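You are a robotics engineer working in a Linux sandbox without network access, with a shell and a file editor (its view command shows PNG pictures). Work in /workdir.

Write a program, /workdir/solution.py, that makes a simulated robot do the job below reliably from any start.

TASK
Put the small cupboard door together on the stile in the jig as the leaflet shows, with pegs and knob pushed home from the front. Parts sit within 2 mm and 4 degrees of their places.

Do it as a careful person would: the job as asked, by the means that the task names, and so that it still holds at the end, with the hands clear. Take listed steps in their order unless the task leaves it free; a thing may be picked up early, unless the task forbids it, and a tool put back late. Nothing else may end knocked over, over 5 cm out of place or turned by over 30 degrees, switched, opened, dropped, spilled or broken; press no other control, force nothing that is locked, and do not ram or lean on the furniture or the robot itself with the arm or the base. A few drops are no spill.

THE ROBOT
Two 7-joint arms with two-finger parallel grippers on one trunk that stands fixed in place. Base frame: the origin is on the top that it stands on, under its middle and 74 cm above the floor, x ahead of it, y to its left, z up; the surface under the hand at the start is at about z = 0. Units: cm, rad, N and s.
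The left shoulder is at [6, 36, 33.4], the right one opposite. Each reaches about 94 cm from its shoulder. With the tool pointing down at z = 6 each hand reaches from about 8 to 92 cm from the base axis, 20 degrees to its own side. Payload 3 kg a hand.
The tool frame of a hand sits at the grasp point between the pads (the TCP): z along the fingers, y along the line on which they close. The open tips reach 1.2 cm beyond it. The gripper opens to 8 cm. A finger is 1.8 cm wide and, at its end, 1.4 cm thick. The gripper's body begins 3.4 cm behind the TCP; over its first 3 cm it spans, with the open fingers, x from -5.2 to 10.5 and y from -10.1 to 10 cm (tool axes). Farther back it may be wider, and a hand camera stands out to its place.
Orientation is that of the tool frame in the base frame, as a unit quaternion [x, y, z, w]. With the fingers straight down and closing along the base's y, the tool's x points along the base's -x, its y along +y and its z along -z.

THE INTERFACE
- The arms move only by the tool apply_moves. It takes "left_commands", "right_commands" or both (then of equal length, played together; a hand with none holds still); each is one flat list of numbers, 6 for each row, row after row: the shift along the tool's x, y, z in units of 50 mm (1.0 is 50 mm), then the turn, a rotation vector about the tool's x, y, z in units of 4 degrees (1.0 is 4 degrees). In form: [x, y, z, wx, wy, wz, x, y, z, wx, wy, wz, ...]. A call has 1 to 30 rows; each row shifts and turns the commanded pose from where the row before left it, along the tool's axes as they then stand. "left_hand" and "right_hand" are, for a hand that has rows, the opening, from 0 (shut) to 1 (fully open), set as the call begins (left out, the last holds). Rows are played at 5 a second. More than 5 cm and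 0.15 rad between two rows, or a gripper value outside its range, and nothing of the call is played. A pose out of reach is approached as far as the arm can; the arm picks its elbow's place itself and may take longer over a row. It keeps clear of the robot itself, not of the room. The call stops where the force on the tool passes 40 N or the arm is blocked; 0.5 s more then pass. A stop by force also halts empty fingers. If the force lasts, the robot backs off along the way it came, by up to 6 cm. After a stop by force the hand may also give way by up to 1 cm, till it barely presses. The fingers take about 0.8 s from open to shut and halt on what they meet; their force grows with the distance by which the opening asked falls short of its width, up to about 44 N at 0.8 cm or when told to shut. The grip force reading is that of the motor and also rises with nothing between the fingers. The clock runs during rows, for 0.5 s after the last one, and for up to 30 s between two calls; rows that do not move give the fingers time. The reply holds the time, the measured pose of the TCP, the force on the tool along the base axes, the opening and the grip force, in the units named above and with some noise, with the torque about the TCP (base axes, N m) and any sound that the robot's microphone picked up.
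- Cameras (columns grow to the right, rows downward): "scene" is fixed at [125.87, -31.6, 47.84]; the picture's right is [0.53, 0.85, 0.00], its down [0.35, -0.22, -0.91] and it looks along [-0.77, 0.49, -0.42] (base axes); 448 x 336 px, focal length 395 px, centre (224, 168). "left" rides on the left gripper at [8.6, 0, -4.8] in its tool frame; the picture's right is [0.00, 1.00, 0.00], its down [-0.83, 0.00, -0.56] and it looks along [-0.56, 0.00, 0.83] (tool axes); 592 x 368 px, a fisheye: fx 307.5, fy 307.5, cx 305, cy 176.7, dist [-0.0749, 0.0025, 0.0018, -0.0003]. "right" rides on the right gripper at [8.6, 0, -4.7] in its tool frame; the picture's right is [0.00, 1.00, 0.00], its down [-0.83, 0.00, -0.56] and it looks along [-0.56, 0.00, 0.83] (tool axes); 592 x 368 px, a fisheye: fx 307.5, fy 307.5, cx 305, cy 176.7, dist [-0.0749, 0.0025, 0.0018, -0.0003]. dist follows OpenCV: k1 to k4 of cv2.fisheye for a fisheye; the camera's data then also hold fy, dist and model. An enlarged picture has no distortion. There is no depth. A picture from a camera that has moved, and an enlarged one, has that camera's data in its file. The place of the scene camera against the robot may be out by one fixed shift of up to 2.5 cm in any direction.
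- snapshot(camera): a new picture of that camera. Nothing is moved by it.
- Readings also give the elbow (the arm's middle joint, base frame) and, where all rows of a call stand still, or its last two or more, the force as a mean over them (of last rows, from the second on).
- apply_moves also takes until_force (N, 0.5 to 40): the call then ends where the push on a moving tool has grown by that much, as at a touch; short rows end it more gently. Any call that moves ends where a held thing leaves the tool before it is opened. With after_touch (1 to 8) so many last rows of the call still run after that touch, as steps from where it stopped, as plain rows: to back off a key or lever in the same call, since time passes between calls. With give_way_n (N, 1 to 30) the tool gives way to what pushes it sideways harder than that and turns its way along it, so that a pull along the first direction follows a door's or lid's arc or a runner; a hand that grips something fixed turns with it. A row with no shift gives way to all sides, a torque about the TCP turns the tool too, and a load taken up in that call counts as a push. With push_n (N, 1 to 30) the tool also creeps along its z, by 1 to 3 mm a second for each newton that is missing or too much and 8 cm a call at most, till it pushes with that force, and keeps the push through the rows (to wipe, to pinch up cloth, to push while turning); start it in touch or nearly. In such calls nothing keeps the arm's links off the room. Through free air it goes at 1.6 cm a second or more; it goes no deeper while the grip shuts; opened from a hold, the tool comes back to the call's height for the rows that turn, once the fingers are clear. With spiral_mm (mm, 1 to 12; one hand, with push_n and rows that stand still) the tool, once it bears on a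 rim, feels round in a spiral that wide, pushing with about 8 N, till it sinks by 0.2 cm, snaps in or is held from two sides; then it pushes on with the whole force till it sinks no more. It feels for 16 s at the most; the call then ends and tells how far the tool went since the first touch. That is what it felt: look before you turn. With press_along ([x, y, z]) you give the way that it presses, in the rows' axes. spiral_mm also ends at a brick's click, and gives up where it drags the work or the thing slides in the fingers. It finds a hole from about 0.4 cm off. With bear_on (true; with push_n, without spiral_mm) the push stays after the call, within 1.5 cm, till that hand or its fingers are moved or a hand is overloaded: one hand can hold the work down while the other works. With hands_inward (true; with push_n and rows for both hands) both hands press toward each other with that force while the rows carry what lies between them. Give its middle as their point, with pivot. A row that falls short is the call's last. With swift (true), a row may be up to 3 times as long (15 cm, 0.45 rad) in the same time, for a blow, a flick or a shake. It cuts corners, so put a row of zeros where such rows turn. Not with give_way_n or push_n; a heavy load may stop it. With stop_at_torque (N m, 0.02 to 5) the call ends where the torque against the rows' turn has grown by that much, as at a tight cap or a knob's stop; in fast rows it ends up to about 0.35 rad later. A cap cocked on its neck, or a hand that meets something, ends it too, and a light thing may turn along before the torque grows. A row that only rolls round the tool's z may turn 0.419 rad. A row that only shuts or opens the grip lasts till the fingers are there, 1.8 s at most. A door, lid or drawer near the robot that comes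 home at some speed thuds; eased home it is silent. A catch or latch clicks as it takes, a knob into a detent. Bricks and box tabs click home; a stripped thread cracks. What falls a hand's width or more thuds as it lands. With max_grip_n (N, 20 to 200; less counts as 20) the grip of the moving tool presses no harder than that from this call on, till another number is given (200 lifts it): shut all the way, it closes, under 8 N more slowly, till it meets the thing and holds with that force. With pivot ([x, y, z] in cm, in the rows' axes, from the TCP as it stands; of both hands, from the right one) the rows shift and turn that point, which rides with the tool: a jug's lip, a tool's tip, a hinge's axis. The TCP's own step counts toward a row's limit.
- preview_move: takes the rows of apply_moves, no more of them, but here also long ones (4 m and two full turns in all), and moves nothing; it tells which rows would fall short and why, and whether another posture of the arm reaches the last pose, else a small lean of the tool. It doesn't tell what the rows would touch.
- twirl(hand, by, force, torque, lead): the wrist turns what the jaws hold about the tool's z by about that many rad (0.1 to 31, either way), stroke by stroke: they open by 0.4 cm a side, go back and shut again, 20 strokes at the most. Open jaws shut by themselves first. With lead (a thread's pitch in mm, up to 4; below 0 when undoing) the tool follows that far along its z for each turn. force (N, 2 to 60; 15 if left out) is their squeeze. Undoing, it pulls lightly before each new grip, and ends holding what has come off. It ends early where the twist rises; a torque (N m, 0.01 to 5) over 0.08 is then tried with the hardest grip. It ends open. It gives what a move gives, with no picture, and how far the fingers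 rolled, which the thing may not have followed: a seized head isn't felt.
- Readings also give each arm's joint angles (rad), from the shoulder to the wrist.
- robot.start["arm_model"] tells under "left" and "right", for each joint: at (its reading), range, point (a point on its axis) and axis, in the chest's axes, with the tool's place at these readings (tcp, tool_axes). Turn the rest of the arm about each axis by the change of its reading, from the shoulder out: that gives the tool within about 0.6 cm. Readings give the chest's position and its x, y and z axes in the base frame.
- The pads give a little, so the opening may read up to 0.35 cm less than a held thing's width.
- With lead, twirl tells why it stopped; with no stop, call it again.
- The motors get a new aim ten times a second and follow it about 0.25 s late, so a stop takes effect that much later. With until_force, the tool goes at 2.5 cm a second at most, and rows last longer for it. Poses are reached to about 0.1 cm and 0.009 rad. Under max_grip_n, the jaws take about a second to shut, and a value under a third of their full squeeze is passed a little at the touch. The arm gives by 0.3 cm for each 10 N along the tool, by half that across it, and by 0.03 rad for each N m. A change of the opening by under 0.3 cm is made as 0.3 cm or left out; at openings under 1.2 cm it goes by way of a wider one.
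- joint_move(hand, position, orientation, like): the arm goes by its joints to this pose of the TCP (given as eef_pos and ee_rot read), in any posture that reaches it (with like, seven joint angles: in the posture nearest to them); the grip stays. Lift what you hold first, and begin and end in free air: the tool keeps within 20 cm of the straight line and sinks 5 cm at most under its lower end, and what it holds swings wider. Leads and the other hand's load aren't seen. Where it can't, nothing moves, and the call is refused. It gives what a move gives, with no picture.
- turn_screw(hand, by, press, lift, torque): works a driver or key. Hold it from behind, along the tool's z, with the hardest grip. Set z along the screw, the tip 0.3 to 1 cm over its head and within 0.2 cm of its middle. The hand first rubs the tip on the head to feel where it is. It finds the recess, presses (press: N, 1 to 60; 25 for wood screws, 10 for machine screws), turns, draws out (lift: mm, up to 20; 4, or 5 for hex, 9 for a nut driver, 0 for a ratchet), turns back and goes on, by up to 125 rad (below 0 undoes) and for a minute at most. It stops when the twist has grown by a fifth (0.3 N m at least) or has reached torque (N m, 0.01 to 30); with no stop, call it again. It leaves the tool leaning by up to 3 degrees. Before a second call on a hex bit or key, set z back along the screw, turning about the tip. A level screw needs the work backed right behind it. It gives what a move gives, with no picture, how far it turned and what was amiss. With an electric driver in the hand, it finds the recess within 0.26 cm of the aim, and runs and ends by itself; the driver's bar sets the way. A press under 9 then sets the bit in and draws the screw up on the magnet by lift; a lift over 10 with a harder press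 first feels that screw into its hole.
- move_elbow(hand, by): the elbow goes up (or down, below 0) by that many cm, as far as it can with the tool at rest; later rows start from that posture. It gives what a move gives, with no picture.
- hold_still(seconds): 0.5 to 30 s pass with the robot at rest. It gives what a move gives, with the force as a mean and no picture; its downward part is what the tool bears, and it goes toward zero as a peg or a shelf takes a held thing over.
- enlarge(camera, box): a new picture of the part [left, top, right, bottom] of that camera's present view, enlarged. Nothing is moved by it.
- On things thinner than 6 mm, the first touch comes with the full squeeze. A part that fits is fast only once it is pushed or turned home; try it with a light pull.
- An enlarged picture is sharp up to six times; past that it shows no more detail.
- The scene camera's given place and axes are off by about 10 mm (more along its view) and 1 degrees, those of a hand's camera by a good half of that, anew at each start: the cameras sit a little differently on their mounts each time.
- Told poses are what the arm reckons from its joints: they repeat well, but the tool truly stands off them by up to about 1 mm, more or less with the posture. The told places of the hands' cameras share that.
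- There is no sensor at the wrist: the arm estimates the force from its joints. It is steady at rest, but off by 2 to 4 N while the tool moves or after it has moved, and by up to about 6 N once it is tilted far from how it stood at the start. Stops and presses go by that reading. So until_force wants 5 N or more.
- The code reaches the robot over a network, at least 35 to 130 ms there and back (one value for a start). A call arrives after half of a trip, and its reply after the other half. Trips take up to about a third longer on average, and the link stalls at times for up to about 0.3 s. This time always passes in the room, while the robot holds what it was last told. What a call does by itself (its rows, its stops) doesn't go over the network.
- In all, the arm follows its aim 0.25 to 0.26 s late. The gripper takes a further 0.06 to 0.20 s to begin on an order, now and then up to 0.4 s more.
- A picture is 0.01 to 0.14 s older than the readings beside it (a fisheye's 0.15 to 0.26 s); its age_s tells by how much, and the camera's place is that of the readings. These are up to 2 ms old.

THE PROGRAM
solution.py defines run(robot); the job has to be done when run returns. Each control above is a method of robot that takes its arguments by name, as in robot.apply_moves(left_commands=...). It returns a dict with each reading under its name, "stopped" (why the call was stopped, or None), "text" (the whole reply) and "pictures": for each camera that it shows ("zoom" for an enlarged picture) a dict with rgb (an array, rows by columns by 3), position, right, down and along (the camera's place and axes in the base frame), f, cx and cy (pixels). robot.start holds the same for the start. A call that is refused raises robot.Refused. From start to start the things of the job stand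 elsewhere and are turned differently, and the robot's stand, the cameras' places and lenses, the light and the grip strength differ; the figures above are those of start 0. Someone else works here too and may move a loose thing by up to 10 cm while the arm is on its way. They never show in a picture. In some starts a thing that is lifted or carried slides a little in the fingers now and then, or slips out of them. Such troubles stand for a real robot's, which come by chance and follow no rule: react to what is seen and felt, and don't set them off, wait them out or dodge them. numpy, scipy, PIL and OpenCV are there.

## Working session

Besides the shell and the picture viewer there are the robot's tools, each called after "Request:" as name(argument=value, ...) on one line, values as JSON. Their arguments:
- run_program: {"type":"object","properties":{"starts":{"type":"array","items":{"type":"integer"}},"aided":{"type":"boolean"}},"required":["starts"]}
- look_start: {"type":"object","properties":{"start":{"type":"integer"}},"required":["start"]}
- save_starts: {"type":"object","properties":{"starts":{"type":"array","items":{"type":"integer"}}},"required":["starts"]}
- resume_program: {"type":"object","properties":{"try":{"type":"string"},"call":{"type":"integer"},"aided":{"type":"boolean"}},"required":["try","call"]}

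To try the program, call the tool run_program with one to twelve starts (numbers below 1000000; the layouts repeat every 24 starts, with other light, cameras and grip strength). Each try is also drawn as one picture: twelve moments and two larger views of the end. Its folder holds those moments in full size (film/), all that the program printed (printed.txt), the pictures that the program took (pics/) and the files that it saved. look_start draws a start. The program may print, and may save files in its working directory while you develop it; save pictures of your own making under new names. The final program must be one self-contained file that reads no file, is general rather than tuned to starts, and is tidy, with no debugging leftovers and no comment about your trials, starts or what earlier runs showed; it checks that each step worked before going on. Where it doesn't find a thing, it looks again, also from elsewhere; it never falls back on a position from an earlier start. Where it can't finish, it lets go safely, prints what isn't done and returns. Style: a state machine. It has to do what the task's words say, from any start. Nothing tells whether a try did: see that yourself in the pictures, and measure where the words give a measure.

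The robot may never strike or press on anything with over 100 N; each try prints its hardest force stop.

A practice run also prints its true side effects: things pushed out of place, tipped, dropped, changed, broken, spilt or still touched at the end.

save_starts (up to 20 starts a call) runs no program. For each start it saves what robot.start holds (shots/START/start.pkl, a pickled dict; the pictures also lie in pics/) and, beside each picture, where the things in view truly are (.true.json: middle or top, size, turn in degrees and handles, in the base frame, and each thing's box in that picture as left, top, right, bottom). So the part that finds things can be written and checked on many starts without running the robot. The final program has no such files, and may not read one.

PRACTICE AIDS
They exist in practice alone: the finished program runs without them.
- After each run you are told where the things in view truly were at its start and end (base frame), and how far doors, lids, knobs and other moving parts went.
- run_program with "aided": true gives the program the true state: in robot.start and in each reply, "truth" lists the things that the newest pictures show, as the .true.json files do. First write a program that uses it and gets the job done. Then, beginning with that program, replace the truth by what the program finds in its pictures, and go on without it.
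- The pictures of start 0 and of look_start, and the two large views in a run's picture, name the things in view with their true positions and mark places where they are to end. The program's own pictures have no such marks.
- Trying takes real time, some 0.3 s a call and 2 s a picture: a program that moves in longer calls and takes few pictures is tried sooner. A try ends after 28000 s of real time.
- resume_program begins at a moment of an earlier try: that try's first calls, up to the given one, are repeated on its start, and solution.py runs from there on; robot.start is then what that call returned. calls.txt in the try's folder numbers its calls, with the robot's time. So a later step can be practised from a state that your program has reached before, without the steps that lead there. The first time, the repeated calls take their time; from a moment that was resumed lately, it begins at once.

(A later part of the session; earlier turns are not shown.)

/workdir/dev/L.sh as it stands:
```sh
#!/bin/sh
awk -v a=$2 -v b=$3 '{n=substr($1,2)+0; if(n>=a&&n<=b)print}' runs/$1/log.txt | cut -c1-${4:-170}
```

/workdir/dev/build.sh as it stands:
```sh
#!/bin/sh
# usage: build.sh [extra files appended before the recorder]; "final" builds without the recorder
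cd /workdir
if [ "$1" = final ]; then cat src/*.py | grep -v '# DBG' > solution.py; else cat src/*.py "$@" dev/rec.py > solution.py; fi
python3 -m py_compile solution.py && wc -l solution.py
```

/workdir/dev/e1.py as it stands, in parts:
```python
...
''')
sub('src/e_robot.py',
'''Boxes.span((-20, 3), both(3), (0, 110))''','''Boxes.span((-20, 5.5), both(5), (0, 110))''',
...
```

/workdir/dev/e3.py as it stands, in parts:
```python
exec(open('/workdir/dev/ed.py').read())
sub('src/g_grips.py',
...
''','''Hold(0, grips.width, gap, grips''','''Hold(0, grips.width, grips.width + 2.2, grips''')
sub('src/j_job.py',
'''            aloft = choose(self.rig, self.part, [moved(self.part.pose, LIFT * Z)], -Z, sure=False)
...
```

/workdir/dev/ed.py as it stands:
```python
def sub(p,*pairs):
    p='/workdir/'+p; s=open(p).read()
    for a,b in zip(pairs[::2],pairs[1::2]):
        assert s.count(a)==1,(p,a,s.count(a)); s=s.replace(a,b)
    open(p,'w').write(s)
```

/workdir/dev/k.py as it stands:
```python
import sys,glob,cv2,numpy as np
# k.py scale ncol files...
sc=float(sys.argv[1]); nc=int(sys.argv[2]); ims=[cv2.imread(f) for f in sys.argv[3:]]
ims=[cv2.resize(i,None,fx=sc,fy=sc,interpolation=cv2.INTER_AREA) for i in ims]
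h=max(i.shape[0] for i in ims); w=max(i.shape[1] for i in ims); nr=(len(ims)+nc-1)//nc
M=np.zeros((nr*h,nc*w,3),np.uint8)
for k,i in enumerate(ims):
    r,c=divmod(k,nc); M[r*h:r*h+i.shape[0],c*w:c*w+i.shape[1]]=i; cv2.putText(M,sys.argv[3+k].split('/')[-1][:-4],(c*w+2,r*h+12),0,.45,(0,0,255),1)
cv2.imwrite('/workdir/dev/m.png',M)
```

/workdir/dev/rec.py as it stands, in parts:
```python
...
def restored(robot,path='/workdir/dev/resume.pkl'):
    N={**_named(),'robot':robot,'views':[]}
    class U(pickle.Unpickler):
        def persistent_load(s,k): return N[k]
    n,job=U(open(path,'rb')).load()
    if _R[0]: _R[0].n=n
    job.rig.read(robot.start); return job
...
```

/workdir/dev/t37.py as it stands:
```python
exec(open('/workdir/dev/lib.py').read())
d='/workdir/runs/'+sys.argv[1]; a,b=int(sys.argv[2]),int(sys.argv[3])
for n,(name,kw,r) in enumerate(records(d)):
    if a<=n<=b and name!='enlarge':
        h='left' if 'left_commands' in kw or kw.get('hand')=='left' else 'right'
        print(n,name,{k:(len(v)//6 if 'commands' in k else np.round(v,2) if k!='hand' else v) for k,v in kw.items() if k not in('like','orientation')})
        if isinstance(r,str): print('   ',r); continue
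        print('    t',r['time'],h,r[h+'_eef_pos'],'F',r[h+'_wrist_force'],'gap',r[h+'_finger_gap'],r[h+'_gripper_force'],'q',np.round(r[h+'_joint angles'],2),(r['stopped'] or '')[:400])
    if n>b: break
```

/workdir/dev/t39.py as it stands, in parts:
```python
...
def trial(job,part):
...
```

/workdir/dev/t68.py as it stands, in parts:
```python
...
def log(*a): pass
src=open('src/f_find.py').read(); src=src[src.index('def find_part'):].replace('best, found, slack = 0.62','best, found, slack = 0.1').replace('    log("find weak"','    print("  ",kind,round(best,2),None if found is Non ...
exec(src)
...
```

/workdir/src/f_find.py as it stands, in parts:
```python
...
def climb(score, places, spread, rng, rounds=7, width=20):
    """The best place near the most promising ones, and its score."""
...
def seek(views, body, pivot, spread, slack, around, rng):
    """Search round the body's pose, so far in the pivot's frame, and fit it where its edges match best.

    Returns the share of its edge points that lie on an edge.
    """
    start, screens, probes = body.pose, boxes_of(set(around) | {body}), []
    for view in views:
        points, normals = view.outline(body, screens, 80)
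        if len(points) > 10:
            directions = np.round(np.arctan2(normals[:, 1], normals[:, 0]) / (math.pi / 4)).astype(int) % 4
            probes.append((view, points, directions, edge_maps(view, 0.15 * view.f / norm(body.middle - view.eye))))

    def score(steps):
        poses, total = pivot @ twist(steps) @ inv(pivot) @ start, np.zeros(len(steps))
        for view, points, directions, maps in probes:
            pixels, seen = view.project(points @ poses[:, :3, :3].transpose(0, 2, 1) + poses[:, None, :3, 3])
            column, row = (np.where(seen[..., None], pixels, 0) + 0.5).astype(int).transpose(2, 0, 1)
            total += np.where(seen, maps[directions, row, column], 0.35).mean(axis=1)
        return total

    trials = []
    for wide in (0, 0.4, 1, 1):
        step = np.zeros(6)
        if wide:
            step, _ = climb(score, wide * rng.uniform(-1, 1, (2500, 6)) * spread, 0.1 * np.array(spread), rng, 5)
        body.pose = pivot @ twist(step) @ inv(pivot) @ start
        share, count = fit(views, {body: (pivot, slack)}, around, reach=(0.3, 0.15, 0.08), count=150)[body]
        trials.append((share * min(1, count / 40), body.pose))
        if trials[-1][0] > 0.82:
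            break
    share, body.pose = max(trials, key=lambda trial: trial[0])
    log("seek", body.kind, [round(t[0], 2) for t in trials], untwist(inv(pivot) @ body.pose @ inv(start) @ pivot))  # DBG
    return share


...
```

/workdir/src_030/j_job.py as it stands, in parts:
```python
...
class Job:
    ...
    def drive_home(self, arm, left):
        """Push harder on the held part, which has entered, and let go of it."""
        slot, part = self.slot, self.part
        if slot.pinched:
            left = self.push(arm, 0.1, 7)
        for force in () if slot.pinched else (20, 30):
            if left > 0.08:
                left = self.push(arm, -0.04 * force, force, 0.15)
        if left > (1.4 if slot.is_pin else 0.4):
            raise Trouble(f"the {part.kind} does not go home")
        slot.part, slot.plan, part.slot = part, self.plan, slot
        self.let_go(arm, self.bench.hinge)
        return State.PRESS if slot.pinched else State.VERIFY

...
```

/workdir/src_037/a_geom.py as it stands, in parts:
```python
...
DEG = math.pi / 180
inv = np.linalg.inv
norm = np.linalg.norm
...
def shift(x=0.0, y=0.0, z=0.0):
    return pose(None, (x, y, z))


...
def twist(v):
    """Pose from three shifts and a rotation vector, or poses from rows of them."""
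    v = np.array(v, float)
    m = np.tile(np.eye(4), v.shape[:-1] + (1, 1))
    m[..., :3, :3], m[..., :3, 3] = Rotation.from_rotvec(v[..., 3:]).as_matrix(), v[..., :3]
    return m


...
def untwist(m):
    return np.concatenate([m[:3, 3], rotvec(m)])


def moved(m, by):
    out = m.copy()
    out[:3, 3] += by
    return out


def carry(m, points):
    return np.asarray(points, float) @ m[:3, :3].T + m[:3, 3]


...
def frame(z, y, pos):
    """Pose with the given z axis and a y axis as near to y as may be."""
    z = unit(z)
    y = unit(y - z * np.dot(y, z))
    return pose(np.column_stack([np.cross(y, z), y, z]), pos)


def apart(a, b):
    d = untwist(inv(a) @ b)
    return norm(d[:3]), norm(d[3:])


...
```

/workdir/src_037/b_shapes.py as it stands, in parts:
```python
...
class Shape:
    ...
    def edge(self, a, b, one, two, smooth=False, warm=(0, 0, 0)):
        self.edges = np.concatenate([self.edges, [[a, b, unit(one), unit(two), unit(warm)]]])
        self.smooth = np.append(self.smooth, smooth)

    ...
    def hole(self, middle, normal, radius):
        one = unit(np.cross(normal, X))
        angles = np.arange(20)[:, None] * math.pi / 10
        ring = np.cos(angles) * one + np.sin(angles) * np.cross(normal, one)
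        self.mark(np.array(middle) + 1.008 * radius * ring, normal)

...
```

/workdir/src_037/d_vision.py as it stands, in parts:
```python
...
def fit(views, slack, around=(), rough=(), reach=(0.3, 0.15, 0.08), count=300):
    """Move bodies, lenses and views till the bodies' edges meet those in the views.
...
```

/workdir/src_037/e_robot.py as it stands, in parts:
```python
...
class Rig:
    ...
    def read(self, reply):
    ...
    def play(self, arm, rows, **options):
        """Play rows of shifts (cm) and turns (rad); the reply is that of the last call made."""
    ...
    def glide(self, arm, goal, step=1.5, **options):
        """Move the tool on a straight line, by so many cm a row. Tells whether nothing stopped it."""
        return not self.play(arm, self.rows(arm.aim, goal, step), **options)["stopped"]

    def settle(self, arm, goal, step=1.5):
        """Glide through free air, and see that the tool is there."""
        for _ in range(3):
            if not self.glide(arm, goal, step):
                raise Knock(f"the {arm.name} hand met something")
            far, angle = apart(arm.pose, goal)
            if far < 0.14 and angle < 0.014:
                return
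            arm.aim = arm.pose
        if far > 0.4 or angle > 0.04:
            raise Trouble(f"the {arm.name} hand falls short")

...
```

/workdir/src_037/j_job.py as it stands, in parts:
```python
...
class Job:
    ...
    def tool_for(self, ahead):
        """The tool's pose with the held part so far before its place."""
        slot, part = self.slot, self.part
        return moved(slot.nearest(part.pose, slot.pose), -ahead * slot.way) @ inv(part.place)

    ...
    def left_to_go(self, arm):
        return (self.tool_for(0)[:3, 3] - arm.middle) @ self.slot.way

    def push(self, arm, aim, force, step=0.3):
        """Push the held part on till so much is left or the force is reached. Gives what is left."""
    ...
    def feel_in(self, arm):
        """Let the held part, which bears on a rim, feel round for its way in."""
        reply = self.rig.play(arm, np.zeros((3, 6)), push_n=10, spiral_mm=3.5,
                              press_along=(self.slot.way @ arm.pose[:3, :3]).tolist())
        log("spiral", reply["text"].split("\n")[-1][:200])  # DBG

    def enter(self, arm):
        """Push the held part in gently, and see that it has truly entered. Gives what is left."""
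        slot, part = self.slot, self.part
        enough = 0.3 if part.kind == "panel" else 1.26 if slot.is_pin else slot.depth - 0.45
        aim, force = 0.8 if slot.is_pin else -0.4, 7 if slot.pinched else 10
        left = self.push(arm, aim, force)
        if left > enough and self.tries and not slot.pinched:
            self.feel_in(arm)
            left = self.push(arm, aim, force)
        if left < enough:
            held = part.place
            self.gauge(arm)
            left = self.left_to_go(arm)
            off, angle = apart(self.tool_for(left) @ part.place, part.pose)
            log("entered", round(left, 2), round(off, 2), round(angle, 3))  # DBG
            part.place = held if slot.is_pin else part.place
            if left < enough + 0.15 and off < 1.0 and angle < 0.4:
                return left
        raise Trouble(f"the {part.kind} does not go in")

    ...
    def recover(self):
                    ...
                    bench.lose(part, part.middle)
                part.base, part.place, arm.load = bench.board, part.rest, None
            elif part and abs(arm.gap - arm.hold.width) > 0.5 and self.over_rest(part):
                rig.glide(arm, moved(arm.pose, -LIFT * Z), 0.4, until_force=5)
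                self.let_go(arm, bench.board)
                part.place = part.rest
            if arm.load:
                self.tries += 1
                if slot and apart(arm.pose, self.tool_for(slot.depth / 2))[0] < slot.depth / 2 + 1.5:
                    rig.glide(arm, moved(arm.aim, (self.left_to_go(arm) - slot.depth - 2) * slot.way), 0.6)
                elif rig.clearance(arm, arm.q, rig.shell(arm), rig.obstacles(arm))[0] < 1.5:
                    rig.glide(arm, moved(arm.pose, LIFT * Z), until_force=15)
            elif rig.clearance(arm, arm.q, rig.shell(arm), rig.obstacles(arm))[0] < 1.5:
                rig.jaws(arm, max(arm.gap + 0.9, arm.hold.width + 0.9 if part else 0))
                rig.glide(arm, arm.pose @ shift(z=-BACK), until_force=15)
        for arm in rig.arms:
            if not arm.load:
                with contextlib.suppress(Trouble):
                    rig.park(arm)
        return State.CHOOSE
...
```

```bash
cd /workdir; python3 dev/k.py 0.62 1 runs/039_start1009/k/0530_measure.jpg runs/039_start1009/k/0535_measure.jpg runs/039_start1009/k/0546_measure.jpg; cat dev/tr.py; python3 dev/tr.py 039_start1009 stile 505 680 | cut -c1-150 | awk 'NR%3==1' | head -40; python3 dev/t37.py 039_start1009 530 548 | cut -c1-260
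```

```text
import pickle,sys
# usage: tr.py run name from to : changes of the true pose of things with that name
d,name,a,b=sys.argv[1],sys.argv[2],int(sys.argv[3]),int(sys.argv[4])
import numpy as np
f=open(f'/workdir/runs/{d}/rec.pkl','rb'); n=-1; seen=set(); B=None
c,s=np.cos(np.radians(135)),np.sin(np.radians(135)); R=np.array([[c,s,0],[-s,c,0],[0,0,1]])
while n<b:
    try: nm,kw,r=pickle.load(f)
    except EOFError: break
    n+=1
    if not isinstance(r,str) and r.get('truth'):
        for t in r['truth']:
            if t['name']=='door board': B=np.array(t['centre'][:2]+[0])
        for t in r['truth']:
            if name in t['name']:
                k=(tuple(t['centre']),t['yaw'],t['tilt'])
                if k not in seen and n>=a: print(n,t['name'],np.round(R@(np.array(t['centre'])-B),2),t['yaw'],t['tilt'])
                seen.add(k)
532 knob stile [-0.    5.52 18.2 ] 135.0 178
537 hinge stile [-0.07  4.88  6.1 ] 135.0 5
531 apply_moves {'right_commands': 1}
    t 817.5 right [46.91, 0.27, 18.65] F [1.4, -0.8, -2.7] gap 2.07 26.7 q [ 0.54  0.22  0.18  2.19 -0.06  0.77 -3.19] 
532 apply_moves {'until_force': np.int64(7), 'right_commands': 6}
    t 819.3 right [45.85, -0.75, 18.57] F [0.2, -1.3, -1.7] gap 2.07 26.9 q [ 0.54  0.18  0.19  2.25 -0.05  0.75 -3.19] 
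536 hold_still {'seconds': np.float64(1.0)}
    t 826.3 right [45.85, -0.75, 18.57] F [0.3, -1.4, -1.6] gap 2.07 27.1 q [ 0.54  0.18  0.19  2.25 -0.05  0.75 -3.19] 
537 apply_moves {'right_commands': 5}
    t 827.9 right [47.53, 0.96, 18.74] F [1.0, -0.9, -1.8] gap 2.07 27.3 q [ 0.54  0.24  0.19  2.16 -0.06  0.78 -3.18] 
538 joint_move {'hand': 'left', 'position': array([38.99, 48.59, 46.  ])}
    t 831.4 left [38.96, 48.57, 46.04] F [1.1, -0.2, -2.4] gap 2.07 0.2 q [-0.37 -0.65  0.01  2.35  0.    1.44 -0.37] 
539 hold_still {'seconds': np.float64(0.7)}
    t 832.6 right [47.52, 0.96, 18.7] F [1.1, -0.7, -1.4] gap 2.04 26.7 q [ 0.6   0.24  0.13  2.16 -0.04  0.78 -3.2 ] 
541 apply_moves {'right_commands': 3}
    t 834.1 right [48.57, 2.0, 21.65] F [1.1, 0.2, -3.3] gap 2.04 26.9 q [ 0.6   0.22  0.14  2.09 -0.04  0.87 -3.2 ] 
542 joint_move {'hand': 'left', 'position': array([31.14, 31.34, 19.32])}
    t 846.4 left [31.15, 31.32, 19.32] F [2.1, 1.6, -2.1] gap 2.07 0.1 q [-0.65  0.2   0.03  2.78  1.    1.74 -1.1 ] 
543 hold_still {'seconds': np.float64(0.7)}
    t 847.7 right [48.56, 2.0, 21.62] F [1.0, 0.0, -3.1] gap 2.04 27.1 q [ 0.6   0.22  0.14  2.09 -0.04  0.87 -3.2 ] 
547 hold_still {'seconds': np.float64(1.0)}
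    t 854.5 right [48.56, 2.0, 21.62] F [1.1, -0.1, -3.0] gap 2.04 26.6 q [ 0.6   0.22  0.14  2.09 -0.04  0.87 -3.2 ] 
548 joint_move {'hand': 'left', 'position': array([38.99, 48.59, 46.  ])}
    t 856.7 left [38.97, 48.59, 46.03] F [0.9, 0.0, 0.1] gap 2.07 0.1 q [-0.37 -0.65  0.01  2.36  0.    1.44 -0.37] 
```

View /workdir/dev/m.png

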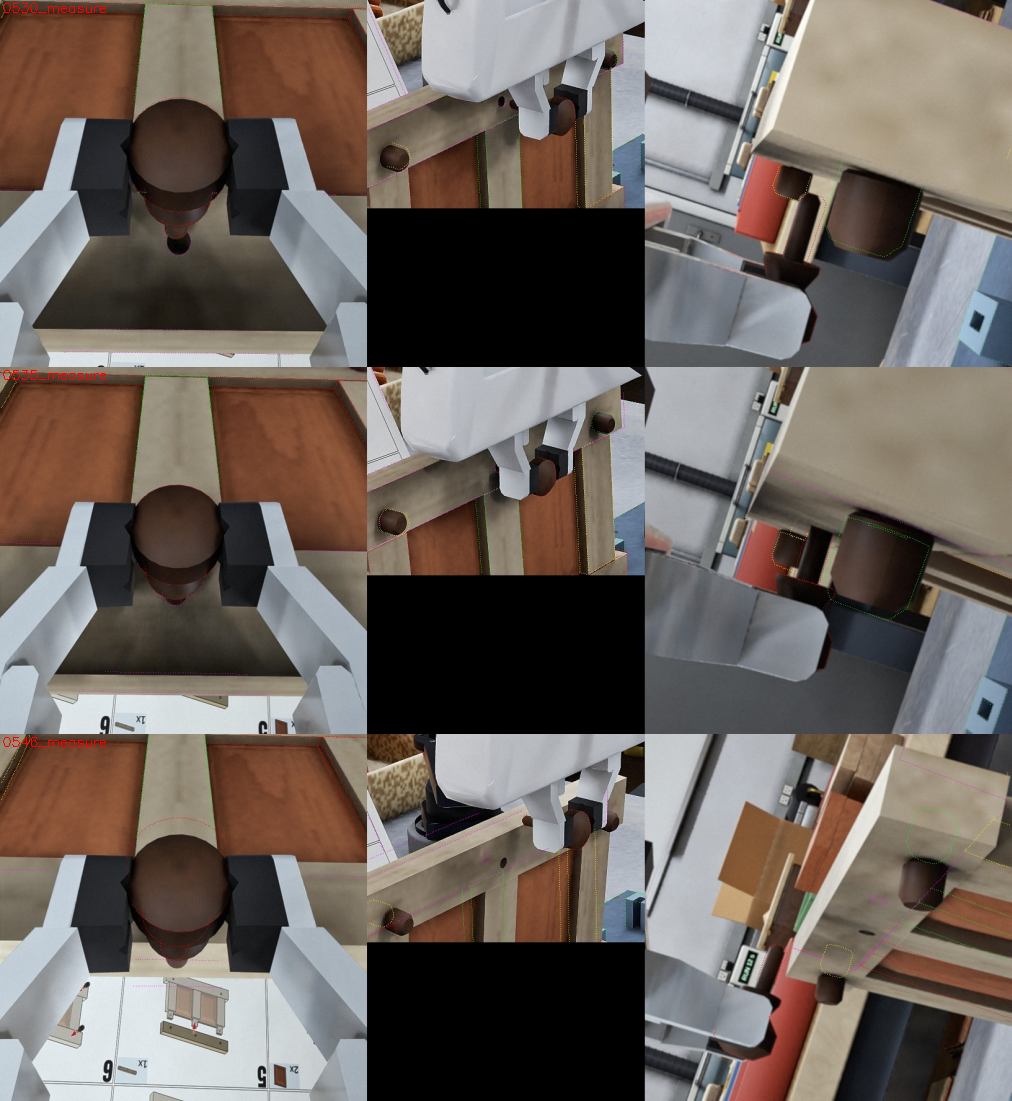

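```bash
cd /workdir; ls runs/039_start1009/ck | tr '\n' ' '; ls runs/038_start91/ck | tr '\n' ' '; dev/L.sh 038_start91 405 432 | cut -c1-170; cat > dev/x1.py <<'EOF'


def run(robot):
    job = restored(robot); rig = job.rig
    arm = min(rig.arms, key=lambda a: -a.squeeze)
    for a in rig.arms: a.aim = a.pose
    B = job.bench.home
    def show(tag):
        r = robot.snapshot(camera="scene")
        T = r["truth"]
        out = []
        for t in T:
            if t["name"] in ("knob stile", "hinge stile") or ("walnut" in t["name"] and norm(np.array(t["centre"]) - arm.middle) < 3):
                out.append((t["name"][:11], np.round(carry(inv(B), t["centre"]), 2).tolist(), t["tilt"]))
        print(tag, out, np.round(arm.force @ B[:3, :3], 1))
    show("start")
    def wiggle(r, n=2):
        base = arm.aim
        marks = [moved(base, r * (math.cos(a) * B[:3, 0] + math.sin(a) * Z)) for a in np.arange(6 * n + 1) * math.pi / 3]
        marks = [base] + marks + [base]
        rig.play(arm, [untwist(inv(a) @ b) for a, b in zip(marks, marks[1:])])
    for r in (0.05, 0.1, 0.15):
        wiggle(r); show(f"wiggle {r}")
    for k in range(3):
        rig.glide(arm, moved(arm.aim, 0.25 * B[:3, 1]), 0.15); show("further")
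        wiggle(0.1); show("wiggle")
EOF
cp runs/039_start1009/ck/$(ls runs/039_start1009/ck | awk -F. '$1<532' | tail -1) dev/resume.pkl; dev/build.sh dev/x1.py
```

```text
0030.pkl 0055.pkl 0097.pkl 0138.pkl 0178.pkl 0220.pkl 0262.pkl 0299.pkl 0347.pkl 0399.pkl 0452.pkl 0504.pkl 0539.pkl 0549.pkl 0583.pkl 0613.pkl 0636.pkl 0669.pkl 0683.pkl 0733.pkl 0734.pkl 0030.pkl 0054.pkl 0093.pkl 0137.pkl 0176.pkl 0217.pkl 0259.pkl 0299.pkl 0349.pkl 0399.pkl 0433.pkl 0453.pkl 0485.pkl 0526.pkl 0580.pkl 0633.pkl 0634.pkl [408 t631]   align 0.83 0.79>0.84 [-0.106 -0.028 -0.035] 
[408 t631] seek peg 0.94 [-0.041  0.045 -0.007 -0.011 -0.005  0.039]
[411 t637] shut 1.18 1.3 [ 0.1 -1.2  4.2] 34.5
[417 t650] helper [-11.747   0.004   8.199]
[420 t650]   align 0.88 0.77>0.77 [-0.073 -0.033  0.057] helper 0.87>0.87 [-0.024 -0.013 -0.049]
[420 t650] seek peg 0.74 0.9 [ 0.022  0.057 -0.118 -0.026 -0.027 -0.004]
[420 t650] measure peg 0.95 door 0.88 hand [ 0.011  0.056 -0.115 -0.028 -0.023 -0.008] 0
[424 t655] measure peg 0.84 door 0.89 hand [ 0.007  0.07  -0.108 -0.025 -0.011 -0.004] 3
[426 t659] pushed 7 left 1.065 [-0.564 -2.141  3.889] [ 0.031 -0.     0.071]
[429 t659]   align 0.67 0.59>0.59 [-0.095  0.487  0.026] helper 0.29>0.35 [-0.108  0.209  0.066]
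[429 t659] seek peg 0.89 [ 0.023  0.011  0.02   0.001  0.008 -0.001]
[429 t659] measure peg 0.88 door 0.48 hand [-0.122  0.078 -0.024 -0.021  0.011 -0.001] 0
[429 t659] !!! trouble in INSERT the door is not where it was
[429 t659] --- RECOVER
2909 solution.py
```

Request:
resume_program(try="039_start1009", call=532, aided=true)

```text
start 1009: the program ran to its end; ended at 840 s after 19 calls; force stops 0; side effects: door knob is still touched; picture: runs/040_start1009/film.png
truly, at the start (base frame, cm): knob stile middle [54.8, 8.1, 3.0], turned 135.0 degrees; end rail middle [50.6, -21.1, 2.4], turned -52.0 degrees; middle rail middle [55.6, -27.2, 2.4], turned -109.0 degrees; end rail middle [74.3, -14.1, 2.4], turned -46.0 degrees; cherry door panel middle [26.5, 15.2, 6.5], turned 135.0 degrees; cherry door panel middle [21.2, 9.9, 6.5], turned 135.0 degrees; walnut peg middle [41.8, 21.3, 3.2], turned 135.0 degrees; walnut peg middle [38.6, 24.5, 3.2], turned 135.0 degrees; walnut peg middle [35.5, 27.7, 3.2], turned 135.0 degrees; walnut peg middle [32.3, 30.9, 3.2], turned 135.0 degrees; walnut door knob middle [32.7, 21.4, 3.2], turned 135.0 degrees; hinge stile middle [43.5, -3.2, 6.0], turned 135.0 degrees; door board middle [47.0, 0.4, 3.6], turned 135.0 degrees; cupboard door leaflet middle [23.2, -26.5, 13.3], turned 130.0 degrees
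truly, at the end (base frame, cm): knob stile middle [43.5, -3.2, 18.2], turned 135.0 degrees; end rail middle [36.4, 3.9, 12.1], turned -45.0 degrees; middle rail middle [43.5, -3.2, 12.1], turned -45.0 degrees; end rail middle [50.6, -10.2, 12.1], turned 135.0 degrees; cherry door panel middle [47.0, -6.7, 12.1], turned 135.0 degrees; cherry door panel middle [39.9, 0.4, 12.1], turned 135.0 degrees; walnut peg middle [37.8, 5.2, 6.1], turned 139.0 degrees; walnut peg middle [51.1, -9.7, 6.3], turned 136.0 degrees; walnut peg middle [51.0, -9.7, 17.9], turned 137.0 degrees; walnut peg middle [36.9, 4.4, 17.9], turned 138.0 degrees; walnut door knob middle [44.4, -2.1, 17.9], turned 136.0 degrees; hinge stile middle [43.5, -3.2, 6.0], turned 135.0 degrees; door board middle [47.0, 0.4, 3.6], turned 135.0 degrees; cupboard door leaflet middle [23.2, -26.5, 13.3], turned 130.0 degrees
start [('knob stile', [0.05, 5.51, 18.21], 178), ('walnut door', [0.06, 2.83, 17.9], 92), ('hinge stile', [-0.02, 5.03, 6.01], 1)] [-2.  -2.5 -2.9]
wiggle 0.05 [('knob stile', [0.05, 5.23, 18.21], 178), ('walnut door', [0.06, 2.83, 17.9], 92), ('hinge stile', [-0.02, 5.03, 6.01], 0)] [-1.2  0.1 -4.4]
wiggle 0.1 [('knob stile', [0.13, 5.02, 18.21], 180), ('walnut door', [0.13, 2.9, 17.9], 91), ('hinge stile', [-0.02, 5.03, 6.01], 0)] [-1.3 -0.2 -4.1]
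wiggle 0.15 [('knob stile', [0.06, 4.95, 18.21], 180), ('walnut door', [0.06, 2.83, 17.9], 91), ('hinge stile', [-0.02, 5.03, 6.01], 0)] [-2.2  0.2 -3.9]
further [('knob stile', [-0.02, 5.02, 18.21], 180), ('walnut door', [0.06, 3.11, 17.9], 91), ('hinge stile', [-0.02, 5.03, 6.01], 0)] [ 0.2 -1.1 -3.4]
wiggle [('knob stile', [0.06, 4.95, 18.21], 180), ('walnut door', [0.06, 3.11, 17.9], 91), ('hinge stile', [-0.02, 5.03, 6.01], 0)] [-2.1 -0.7 -2.7]
further [('knob stile', [-0.02, 5.02, 18.21], 180), ('walnut door', [0.06, 3.39, 17.9], 91), ('hinge stile', [-0.02, 5.03, 6.01], 0)] [-1.8 -0.4 -2.6]
wiggle [('knob stile', [0.06, 4.95, 18.21], 180), ('walnut door', [0.13, 3.32, 17.9], 91), ('hinge stile', [-0.02, 5.03, 6.01], 0)] [-1.8  0.6 -2.9]
further [('knob stile', [0.06, 4.95, 18.21], 180), ('walnut door', [0.06, 3.68, 17.9], 91), ('hinge stile', [-0.02, 5.03, 6.01], 0)] [-0.8  0.7 -2. ]
wiggle [('knob stile', [-0.02, 5.02, 18.21], 180), ('walnut door', [0.13, 3.61, 17.9], 91), ('hinge stile', [-0.02, 5.03, 6.01], 0)] [-2.1  0.6 -2.3]
real 65 cpu 1
```

```bash
cd /workdir; python3 dev/tr.py 039_start1009 "walnut peg" 300 740 | awk '{print}' | grep -v " 3.2 \]\| 3.2\]" | head -40; dev/L.sh 039_start1009 299 400 | cut -c1-150
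```

```text
309 walnut peg [ 22.98 -10.96   9.2 ] 137.0 90
310 walnut peg [-10.11  -1.34   6.4 ] 137.0 92
312 walnut peg [-10.04  -0.57   8.9 ] 137.0 92
313 walnut peg [-10.11  -0.64   8.9 ] 137.0 92
318 walnut peg [-10.11   1.77   6.3 ] 136.0 91
320 walnut peg [-10.11   1.77   6.4 ] 136.0 91
322 walnut peg [-10.11   2.05   6.3 ] 135.0 91
323 walnut peg [-10.04   3.54   6.3 ] 135.0 90
327 walnut peg [-10.11   4.17   6.3 ] 135.0 90
328 walnut peg [-10.11   4.17   6.3 ] 136.0 93
340 walnut peg [-10.04   4.38   6.3 ] 135.0 89
341 walnut peg [-10.11   4.31   6.3 ] 136.0 93
360 walnut peg [ 18.53 -11.17   9.2 ] 136.0 90
361 walnut peg [ 9.97 -1.34  6.3 ] 135.0 91
363 walnut peg [ 9.9  -0.57  8.8 ] 135.0 91
369 walnut peg [9.97 1.77 6.4 ] 136.0 90
371 walnut peg [9.97 1.77 6.3 ] 136.0 90
373 walnut peg [9.97 2.05 6.3 ] 136.0 90
374 walnut peg [9.97 3.61 6.3 ] 136.0 90
378 walnut peg [9.9  4.24 6.3 ] 136.0 90
379 walnut peg [9.97 4.17 6.3 ] 137.0 93
392 walnut peg [9.9  4.38 6.3 ] 135.0 90
393 walnut peg [9.9  4.38 6.3 ] 136.0 93
412 walnut peg [ 27.58 -11.03   9.2 ] 138.0 90
413 walnut peg [-10.11  -1.34  17.9 ] 137.0 91
415 walnut peg [-10.04  -0.42  20.4 ] 137.0 91
421 walnut peg [-10.18   1.84  17.9 ] 135.0 90
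425 walnut peg [-10.04   2.12  17.9 ] 135.0 90
426 walnut peg [9.97 4.31 6.3 ] 136.0 93
426 walnut peg [-10.18   3.68  17.9 ] 135.0 90
427 walnut peg [-10.11   3.61  17.9 ] 135.0 90
430 walnut peg [-10.04   4.24  17.9 ] 135.0 90
431 walnut peg [-10.04   4.24  17.9 ] 135.0 92
444 walnut peg [-10.04   4.38  17.9 ] 135.0 90
446 walnut peg [-10.11   4.31  17.9 ] 135.0 92
465 walnut peg [ 31.89 -11.1    9.2 ] 138.0 91
466 walnut peg [ 9.83 -1.34 18.  ] 135.0 90
468 walnut peg [ 9.97 -0.49 20.5 ] 136.0 90
469 walnut peg [ 9.9  -0.57 20.5 ] 135.0 90
470 walnut peg [ 9.9  -0.57 20.5 ] 136.0 90
[299 t474]   align 0.81 0.67>0.68 [ 0.046 -0.012 -0.005] 
[299 t474] out knob stile 0.031 0.88 0.88 0.14 0.19 0.24 0.21 0.2 0.27
[300 t474] track 0.9 0.85 [-0.     0.005  0.001]
[300 t474] ===== peg left 2.0 True x [ 0.    -0.768 -0.641] z [ 0.     0.641 -0.768] at [-10.009   2.24    6.516]
[305 t484]   align 0.8 0.73>0.73 [ 0.059 -0.007  0.03 ] 
[305 t484] seek peg 0.87 [-0.059  0.016 -0.03   0.031 -0.02   0.009]
[308 t490] shut 1.18 1.3 [5.  2.  0.8] 27.0
[314 t503] helper [-15.853  -0.057  19.021]
[317 t503]   align 0.92 0.84>0.84 [ 0.077 -0.134  0.042] helper 0.85>0.85 [-0.038 -0.043  0.062]
[317 t503] seek peg 0.89 [ 0.067 -0.068 -0.084 -0.001 -0.017 -0.   ]
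[317 t503] measure peg 0.88 door 0.92 hand [ 0.037 -0.057 -0.063 -0.003 -0.018 -0.002] 0
[321 t508] measure peg 0.89 door 0.92 hand [ 0.083 -0.065 -0.077 -0.005 -0.021 -0.005] 3
[323 t512] pushed 10 left 0.804 [-0.887 -1.916 -1.313] [0.024 0.    0.023]
[326 t512]   align 0.94 0.88>0.88 [0.025 0.119 0.043] helper 0.92>0.92 [-0.07  -0.017  0.105]
[326 t512] seek peg 0.74 0.76 0.74 0.67 [-0.124  0.039  0.083 -0.01   0.012  0.004]
[326 t512] measure peg 0.74 door 0.94 hand [-0.003 -0.038 -0.009 -0.016 -0.014  0.   ] 0
[326 t512] entered 0.85 0.02 0.004
[327 t516] pushed 10 left 0.34 [ 1.382 -3.303 -0.53 ] [-0.003 -0.    -0.057]
[329 t518] --- PRESS
[330 t518] track 0.88 0.85 [0.004 0.014 0.   ]
[337 t528]   align 0.88 0.87>0.87 [-0.02   0.036  0.017] 
[340 t536] poked right [-0.01   1.959  0.1  ] [-0.489 -2.321 -1.718]
[343 t539] track 0.9 0.85 [0.008 0.015 0.   ]
[347 t543]   align 0.9 0.85>0.86 [ 0.005  0.043 -0.103] 
[347 t543] out peg 0.009 0.88 0.69 0.4 0.43 0.26 0.22 0.3 0.18
[348 t543] track 0.89 0.85 [0.026 0.014 0.   ]
[348 t543] ===== peg left 2.1 True x [ 0.    -0.768 -0.641] z [ 0.     0.641 -0.768] at [9.991 2.24  6.526]
[356 t559]   align 0.83 0.86>0.86 [ 0.066 -0.003  0.019] 
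[356 t559] seek peg 0.85 [-0.061  0.011 -0.028  0.024 -0.016  0.013]
[359 t564] shut 1.18 1.3 [3.7 0.8 1.1] 27.0
[365 t576] helper [-40.828  -0.055  16.507]
[368 t576]   align 0.86 0.79>0.83 [ 0.073 -0.059  0.021] helper 0.87>0.87 [-0.013  0.003  0.008]
[368 t576] seek peg 0.83 [ 0.103 -0.054 -0.042  0.009 -0.018  0.01 ]
[368 t576] measure peg 0.88 door 0.87 hand [ 0.034 -0.042 -0.014  0.011 -0.014  0.013] 0
[372 t580] measure peg 0.88 door 0.87 hand [ 0.043 -0.046 -0.027  0.012 -0.011  0.014] 3
[374 t585] pushed 10 left 0.772 [ 2.406 -4.248  0.766] [ 0.018  0.    -0.021]
[377 t585]   align 0.9 0.71>0.74 [0.064 0.136 0.068] helper 0.89>0.89 [-0.013 -0.002 -0.001]
[377 t585] seek peg 0.76 0.77 0.78 0.77 [-0.152 -0.021  0.063 -0.024  0.003  0.003]
[377 t585] measure peg 0.74 door 0.89 hand [-0.069 -0.062  0.023 -0.01  -0.008  0.018] 0
[377 t585] entered 0.81 0.01 0.009
[378 t590] pushed 10 left 0.335 [ 2.817 -1.854 -0.31 ] [-0.046 -0.    -0.042]
[380 t593] --- PRESS
[381 t593] track 0.86 0.85 [-0.     0.022  0.001]
[389 t603]   align 0.85 0.86>0.86 [-0.031  0.021 -0.021] 
[392 t612] poked right [0.015 2.056 0.126] [-1.11  -6.42  -1.233]
[395 t615] track 0.89 0.85 [-0.003  0.014  0.001]
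[399 t621]   align 0.91 0.70>0.74 [-0.206  0.049  0.241] 
[399 t621] out peg 0.006 0.85 0.59 0.37 0.33 0.19 0.31 0.33 0.22
[400 t621] track 0.88 0.85 [0.001 0.017 0.001]
[400 t621] ===== peg left 1.9 True x [ 0.167 -0.768 -0.619] z [ 0.199  0.641 -0.741] at [-10.064   2.269  18.109]
```

```bash
cd /workdir; cp runs/038_start91/ck/0399.pkl dev/resume.pkl; sed -i 's/for r in (0.05, 0.1, 0.15):/for r in (0.1, 0.1, 0.15):/; s/for k in range(3):/for k in range(2):/' dev/x1.py; dev/build.sh dev/x1.py
```

```text
2909 solution.py
```

Request:
resume_program(try="038_start91", call=426, aided=true)

```text
start 91: the program ran to its end; ended at 679 s after 15 calls; force stops 0; side effects: door peg is still touched; picture: runs/041_start91/film.png
truly, at the start (base frame, cm): knob stile middle [54.8, 8.1, 3.0], turned 135.0 degrees; end rail middle [63.8, -12.0, 2.4], turned -52.0 degrees; middle rail middle [76.9, -14.6, 2.4], turned -16.0 degrees; end rail middle [62.1, -26.8, 2.4], turned 149.0 degrees; cherry door panel middle [26.5, 15.2, 6.5], turned 135.0 degrees; cherry door panel middle [21.2, 9.9, 6.5], turned 135.0 degrees; walnut peg middle [41.8, 21.3, 3.2], turned 135.0 degrees; walnut peg middle [38.6, 24.5, 3.2], turned 135.0 degrees; walnut peg middle [35.5, 27.7, 3.2], turned 135.0 degrees; walnut peg middle [32.3, 30.9, 3.2], turned 135.0 degrees; walnut door knob middle [32.7, 21.4, 3.2], turned 135.0 degrees; hinge stile middle [43.5, -3.2, 6.0], turned 135.0 degrees; door board middle [47.0, 0.4, 3.6], turned 135.0 degrees; cupboard door leaflet middle [24.3, -23.4, 13.3], turned 131.0 degrees
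truly, at the end (base frame, cm): knob stile middle [43.4, -3.1, 18.2], turned 135.0 degrees; end rail middle [36.4, 3.9, 12.1], turned -45.0 degrees; middle rail middle [43.4, -3.1, 12.1], turned -45.0 degrees; end rail middle [50.5, -10.2, 12.1], turned 135.0 degrees; cherry door panel middle [47.0, -6.6, 12.1], turned 135.0 degrees; cherry door panel middle [39.9, 0.4, 12.1], turned 135.0 degrees; walnut peg middle [51.1, -9.7, 6.3], turned 136.0 degrees; walnut peg middle [36.9, 4.4, 6.3], turned 136.0 degrees; walnut peg middle [51.2, -9.5, 17.9], turned 134.0 degrees; walnut peg middle [32.2, 30.9, 3.2], turned 138.0 degrees; walnut door knob middle [32.6, 21.5, 3.2], turned 140.0 degrees; hinge stile middle [43.5, -3.1, 6.0], turned 135.0 degrees; door board middle [47.0, 0.4, 3.6], turned 135.0 degrees; cupboard door leaflet middle [24.3, -23.4, 13.3], turned 131.0 degrees
start [('knob stile', [0.03, 5.6, 18.1], 177), ('walnut peg', [-9.94, 3.27, 17.91], 89), ('hinge stile', [-0.05, 4.98, 5.9], 1)] [-0.6 -2.1  3.9]
wiggle 0.1 [('knob stile', [0.1, 4.96, 18.1], 180), ('walnut peg', [-9.94, 3.55, 17.81], 89), ('hinge stile', [-0.05, 4.98, 5.9], 0)] [-1.8  1.6  2.7]
wiggle 0.1 [('knob stile', [0.03, 4.89, 18.1], 180), ('walnut peg', [-9.87, 3.48, 17.81], 89), ('hinge stile', [0.02, 4.91, 5.9], 0)] [-1.8  1.6  2.7]
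wiggle 0.15 [('knob stile', [0.03, 4.89, 18.1], 180), ('walnut peg', [-9.87, 3.48, 17.81], 90), ('hinge stile', [0.02, 4.91, 5.9], 0)] [-2.1  1.   3.2]
further [('knob stile', [0.1, 4.96, 18.1], 180), ('walnut peg', [-9.94, 3.84, 17.81], 90), ('hinge stile', [0.02, 4.91, 5.9], 0)] [-1.8  0.4  3.1]
wiggle [('knob stile', [0.03, 4.89, 18.1], 180), ('walnut peg', [-9.87, 3.77, 17.81], 90), ('hinge stile', [0.02, 4.91, 5.9], 0)] [-2.3  0.8  3.4]
further [('knob stile', [0.1, 4.96, 18.1], 180), ('walnut peg', [-9.94, 3.98, 17.81], 90), ('hinge stile', [0.02, 4.91, 5.9], 0)] [-2.   0.4  3.2]
wiggle [('knob stile', [0.1, 4.96, 18.1], 180), ('walnut peg', [-9.94, 3.98, 17.81], 90), ('hinge stile', [0.02, 4.91, 5.9], 0)] [-1.9  0.2  4.4]
real 32 cpu 1
```

```bash
cd /workdir; python3 - <<'EOF'
exec(open('dev/ed.py').read())
sub('src/e_robot.py',
'''    def settle(self, arm, goal, step=1.5):''',
'''    def wriggle(self, arm, way, far=0.0):
        """Circle by a millimetre round a way while going so far along it; this frees a pin that binds in its hole."""
        angles = np.arange(13 + 6 * math.ceil(abs(far))) * 60 * DEG
        steps = np.column_stack([0.1 * np.cos(angles), 0.1 * np.sin(angles), np.linspace(0, far, len(angles))])
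        marks = [moved(arm.aim, frame(way, Z, (0, 0, 0))[:3, :3] @ step) for step in (0 * Z, *steps, far * Z)]
        self.play(arm, [untwist(inv(a) @ b) for a, b in zip(marks, marks[1:])])

    def settle(self, arm, goal, step=1.5):''')
sub('src/j_job.py',
'''        if left > enough and self.tries and not slot.pinched:
            self.feel_in(arm)
''','''        if slot.pinched:
            self.rig.wriggle(arm, slot.way)
            left = self.push(arm, aim, force)
        elif left > enough and self.tries:
            self.feel_in(arm)
''',
'''                if slot and apart(arm.pose, self.tool_for(slot.depth / 2))[0] < slot.depth / 2 + 1.5:
''','''                if slot and apart(arm.pose, self.tool_for(slot.depth / 2))[0] < slot.depth / 2 + 1.5:
                    if slot.pinched:
                        rig.wriggle(arm, slot.way, min(self.left_to_go(arm) - slot.depth, 0))
''')
sub('src/f_find.py',
'''    trials = []
    for wide in (0, 0.4, 1, 1):
        step = np.zeros(6)
        if wide:
            step, _ = climb(score, wide * rng.uniform(-1, 1, (2500, 6)) * spread, 0.1 * np.array(spread), rng, 5)
        body.pose = pivot @ twist(step) @ inv(pivot) @ start
        share, count = fit(views, {body: (pivot, slack)}, around, reach=(0.3, 0.15, 0.08), count=150)[body]
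        trials.append((share * min(1, count / 40), body.pose))
        if trials[-1][0] > 0.82:
            break
    share, body.pose = max(trials, key=lambda trial: trial[0])
''','''    def attempt(m, least=0.0):
        body.pose = m
        share, count = fit(views, {body: (pivot, slack)}, around, reach=(0.3, 0.15, 0.08), count=150)[body]
        return share * min(1, count / 40) * (share > least), body.pose

    trials = [attempt(start)]
    for wide in (0.4, 1, 1):
        if trials[-1][0] <= 0.82:
            step, _ = climb(score, wide * rng.uniform(-1, 1, (2500, 6)) * spread, 0.1 * np.array(spread), rng, 5)
            trials.append(attempt(pivot @ twist(step) @ inv(pivot) @ start))
    share, best = max(trials, key=lambda trial: trial[0])
    if body.kind == "stile" and 0.45 < share <= 0.82:
        trials += [attempt(best @ shift(x), max(0.8, share + 0.06)) for x in np.arange(-11, 11, 0.5)]
    share, body.pose = max(trials, key=lambda trial: trial[0])
''',
'''    Returns the share of its edge points that lie on an edge.
    """
    start, screens''','''    A stile's long edges also match where it has moved far along them, so it is tried all along its length.
    Returns the share of its edge points that lie on an edge.
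    """
    start, screens''',
'''[round(t[0], 2) for t in trials], untwist(inv(pivot)''','''[round(t[0], 2) for t in trials if t[0]], untwist(inv(pivot)''')
EOF
for s in 1011:201 1013:104 1015:98 1017:122 1018:80; do r=${s%:*}; c=${s#*:}; echo "== $r"; dev/L.sh 039_start$r $((c-14)) $((c+20)) | grep -v "track\|seek\|RECOVER" | cut -c1-150; done
```

```text
== 1011
[192 t345] helper [-21.678  12.473  10.186]
[195 t345]   align 0.89 0.92>0.92 [-0.006 -0.108  0.038] helper 0.79>0.80 [ 0.104 -0.005 -0.061]
[195 t345] measure rail 0.88 door 0.89 hand [-0.059  0.057 -0.001  0.003  0.001 -0.001] 0
[199 t349] measure rail 0.87 door 0.87 hand [-0.045  0.077  0.093 -0.001  0.007 -0.005] 3
[201 t353] pushed 10 left 2.25 [-1.639  5.017 -0.693] [-0.017 -0.022  0.   ]
[201 t353] !!! trouble in INSERT the rail does not go in
[209 t368] helper [-25.975  -6.933   2.356]
[212 t368]   align 0.91 0.93>0.93 [-0.033 -0.059  0.033] helper 0.85>0.85 [ 0.041  0.03  -0.051]
[212 t368] measure rail 0.91 door 0.91 hand [-0.071  0.05   0.029  0.004  0.004 -0.001] 0
[216 t371] measure rail 0.9 door 0.89 hand [-0.073  0.055  0.019  0.005  0.004  0.   ] 3
[218 t376] pushed 10 left 0.012 [1.618 3.879 8.406] [-0.057 -0.016 -0.   ]
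[221 t376]   align 0.92 0.95>0.95 [-0.075  0.002  0.006] helper 0.84>0.84 [-0.052  0.006 -0.029]
[221 t376] measure rail 0.88 door 0.91 hand [-0.108  0.073  0.029  0.014  0.005  0.004] 0
[221 t376] entered 0.06 0.09 0.017
== 1013
[95 t189] helper [ 24.156 -24.106   2.836]
[98 t189]   align 0.97 0.99>0.99 [ 0.027 -0.043  0.015] helper 0.64>0.94 [-0.142 -0.016  0.081]
[98 t189] measure rail 0.95 door 0.96 hand [ 0.005 -0.055  0.181  0.001  0.006  0.004] 0
[102 t192] measure rail 0.91 door 0.96 hand [-0.033 -0.061  0.159  0.005  0.008  0.007] 3
[104 t196] pushed 10 left 2.381 [ 1.909 -0.781  2.499] [-0.027 -0.078 -0.   ]
[104 t196] !!! trouble in INSERT the rail does not go in
[112 t211] helper [ 24.101 -24.069   2.919]
[115 t211]   align 0.97 0.99>0.99 [ 0.023 -0.053  0.019] helper 0.63>0.95 [-0.036 -0.017  0.07 ]
[115 t211] measure rail 0.95 door 0.96 hand [-0.02  -0.023  0.155  0.006  0.005  0.007] 0
[119 t213] measure rail 0.92 door 0.94 hand [-0.037 -0.026  0.107  0.009  0.005  0.007] 3
[121 t217] pushed 10 left 2.257 [ 2.757  0.356 -0.2  ] [ 0.044 -0.035  0.   ]
[122 t236] spiral chest axes: [[1.0, 0.0, 0.0001], [0.0, 1.0, 0.0], [-0.0001, 0.0, 1.0]]
[123 t237] pushed 10 left -0.263 [ 4.525 -2.255 12.702] [ 0.002 -0.064 -0.   ]
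== 1015
[89 t185] helper [ 17.051 -29.449   2.949]
[92 t185]   align 0.98 0.96>0.96 [ 0.014 -0.174  0.033] helper 0.95>0.95 [ 0.001  0.031 -0.009]
[92 t185] measure rail 0.94 door 0.95 hand [ 0.036  0.032 -0.059 -0.008  0.005 -0.002] 0
[96 t188] measure rail 0.87 door 0.95 hand [-0.016 -0.006 -0.069 -0.003  0.008 -0.   ] 3
[98 t192] pushed 10 left 2.236 [-0.991  0.422  0.501] [ 0.069 -0.012  0.   ]
[98 t192] !!! trouble in INSERT the rail does not go in
[106 t206] helper [ 27.453 -15.827  12.791]
[109 t206]   align 0.96 0.93>0.93 [-0.026 -0.159 -0.01 ] helper 0.92>0.92 [0.072 0.075 0.077]
[109 t206] measure rail 0.94 door 0.96 hand [ 0.052 -0.005 -0.089 -0.002  0.005 -0.   ] 0
[113 t209] measure rail 0.91 door 0.95 hand [ 0.031 -0.009 -0.09  -0.004  0.006  0.001] 3
[115 t213] pushed 10 left 2.242 [-1.84   1.404  1.706] [-0.007  0.008  0.   ]
[116 t232] spiral chest axes: [[1.0, 0.0, 0.0001], [0.0, 1.0, 0.0], [-0.0001, 0.0, 1.0]]
[117 t233] pushed 10 left -0.149 [-7.214  2.043 15.21 ] [ 0.234 -0.194 -0.   ]
== 1017
[113 t226] helper [ 24.174 -24.045   2.946]
[116 t226]   align 0.97 0.97>0.97 [ 0.082 -0.103  0.014] helper 0.97>0.97 [ 0.049 -0.053  0.039]
[116 t226] measure rail 0.9 door 0.97 hand [-0.148 -0.024  0.103 -0.003  0.006  0.001] 0
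[120 t228] measure rail 0.95 door 0.96 hand [-0.183 -0.067  0.038  0.005  0.007  0.007] 3
[122 t232] pushed 10 left 2.227 [0.211 0.635 0.502] [0.034 0.016 0.   ]
[122 t232] !!! trouble in INSERT the rail does not go in
[130 t246] helper [ 31.02  -30.879   3.73 ]
[133 t246]   align 0.97 0.97>0.97 [ 0.047 -0.108 -0.001] helper 0.94>0.94 [-0.052  0.039 -0.   ]
[133 t246] measure rail 0.89 door 0.96 hand [-0.127 -0.04   0.063 -0.006  0.004 -0.   ] 0
[137 t248] measure rail 0.89 door 0.94 hand [-0.106 -0.048  0.119 -0.006  0.002  0.001] 3
[139 t253] pushed 10 left -0.009 [-0.995  0.289  2.097] [ 0.016  0.04  -0.   ]
[142 t253]   align 0.9 0.70>0.70 [ 0.001 -0.279  0.019] helper 0.93>0.93 [-0.039  0.004  0.003]
[142 t253] measure rail 0.85 door 0.91 hand [-0.139 -0.074  0.009 -0.002  0.016  0.007] 0
[142 t253] entered -0.01 0.17 0.009
== 1018
[71 t143] helper [ 29.72  -17.274  13.825]
[74 t143]   align 0.97 0.89>0.89 [-0.045 -0.128  0.015] helper 0.92>0.92 [0.079 0.033 0.035]
[74 t143] measure rail 0.93 door 0.96 hand [ 0.028  0.096 -0.013  0.007  0.009  0.003] 0
[78 t146] measure rail 0.92 door 0.92 hand [ 0.027  0.09  -0.027  0.008  0.009  0.003] 3
[80 t149] pushed 10 left 2.341 [-1.42  -2.541 -0.219] [-0.017 -0.034  0.   ]
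[80 t149] !!! trouble in INSERT the rail does not go in
[88 t162] helper [ 31.923 -18.453   3.202]
[91 t162]   align 0.96 0.95>0.95 [-0.044 -0.221  0.065] helper 0.91>0.91 [0.169 0.003 0.01 ]
[91 t162] measure rail 0.92 door 0.95 hand [ 0.002  0.047 -0.007  0.012  0.007  0.006] 0
[95 t164] measure rail 0.92 door 0.93 hand [0.023 0.058 0.009 0.006 0.004 0.003] 3
[97 t168] pushed 10 left 2.386 [-1.062 -0.351  0.699] [ 0.04 -0.04 -0.  ]
[98 t173]    [apply_moves stopped] stopped in row 3 (right hand): it sank and bears again, or is held from two sides; th
[98 t173] spiral stopped in row 3 (right hand): it sank and bears again, or is held from two sides; the commanded pose is now the measured one
[99 t174] pushed 10 left -0.035 [-1.344 -0.776  0.1  ] [-0.127  0.026  0.   ]
```

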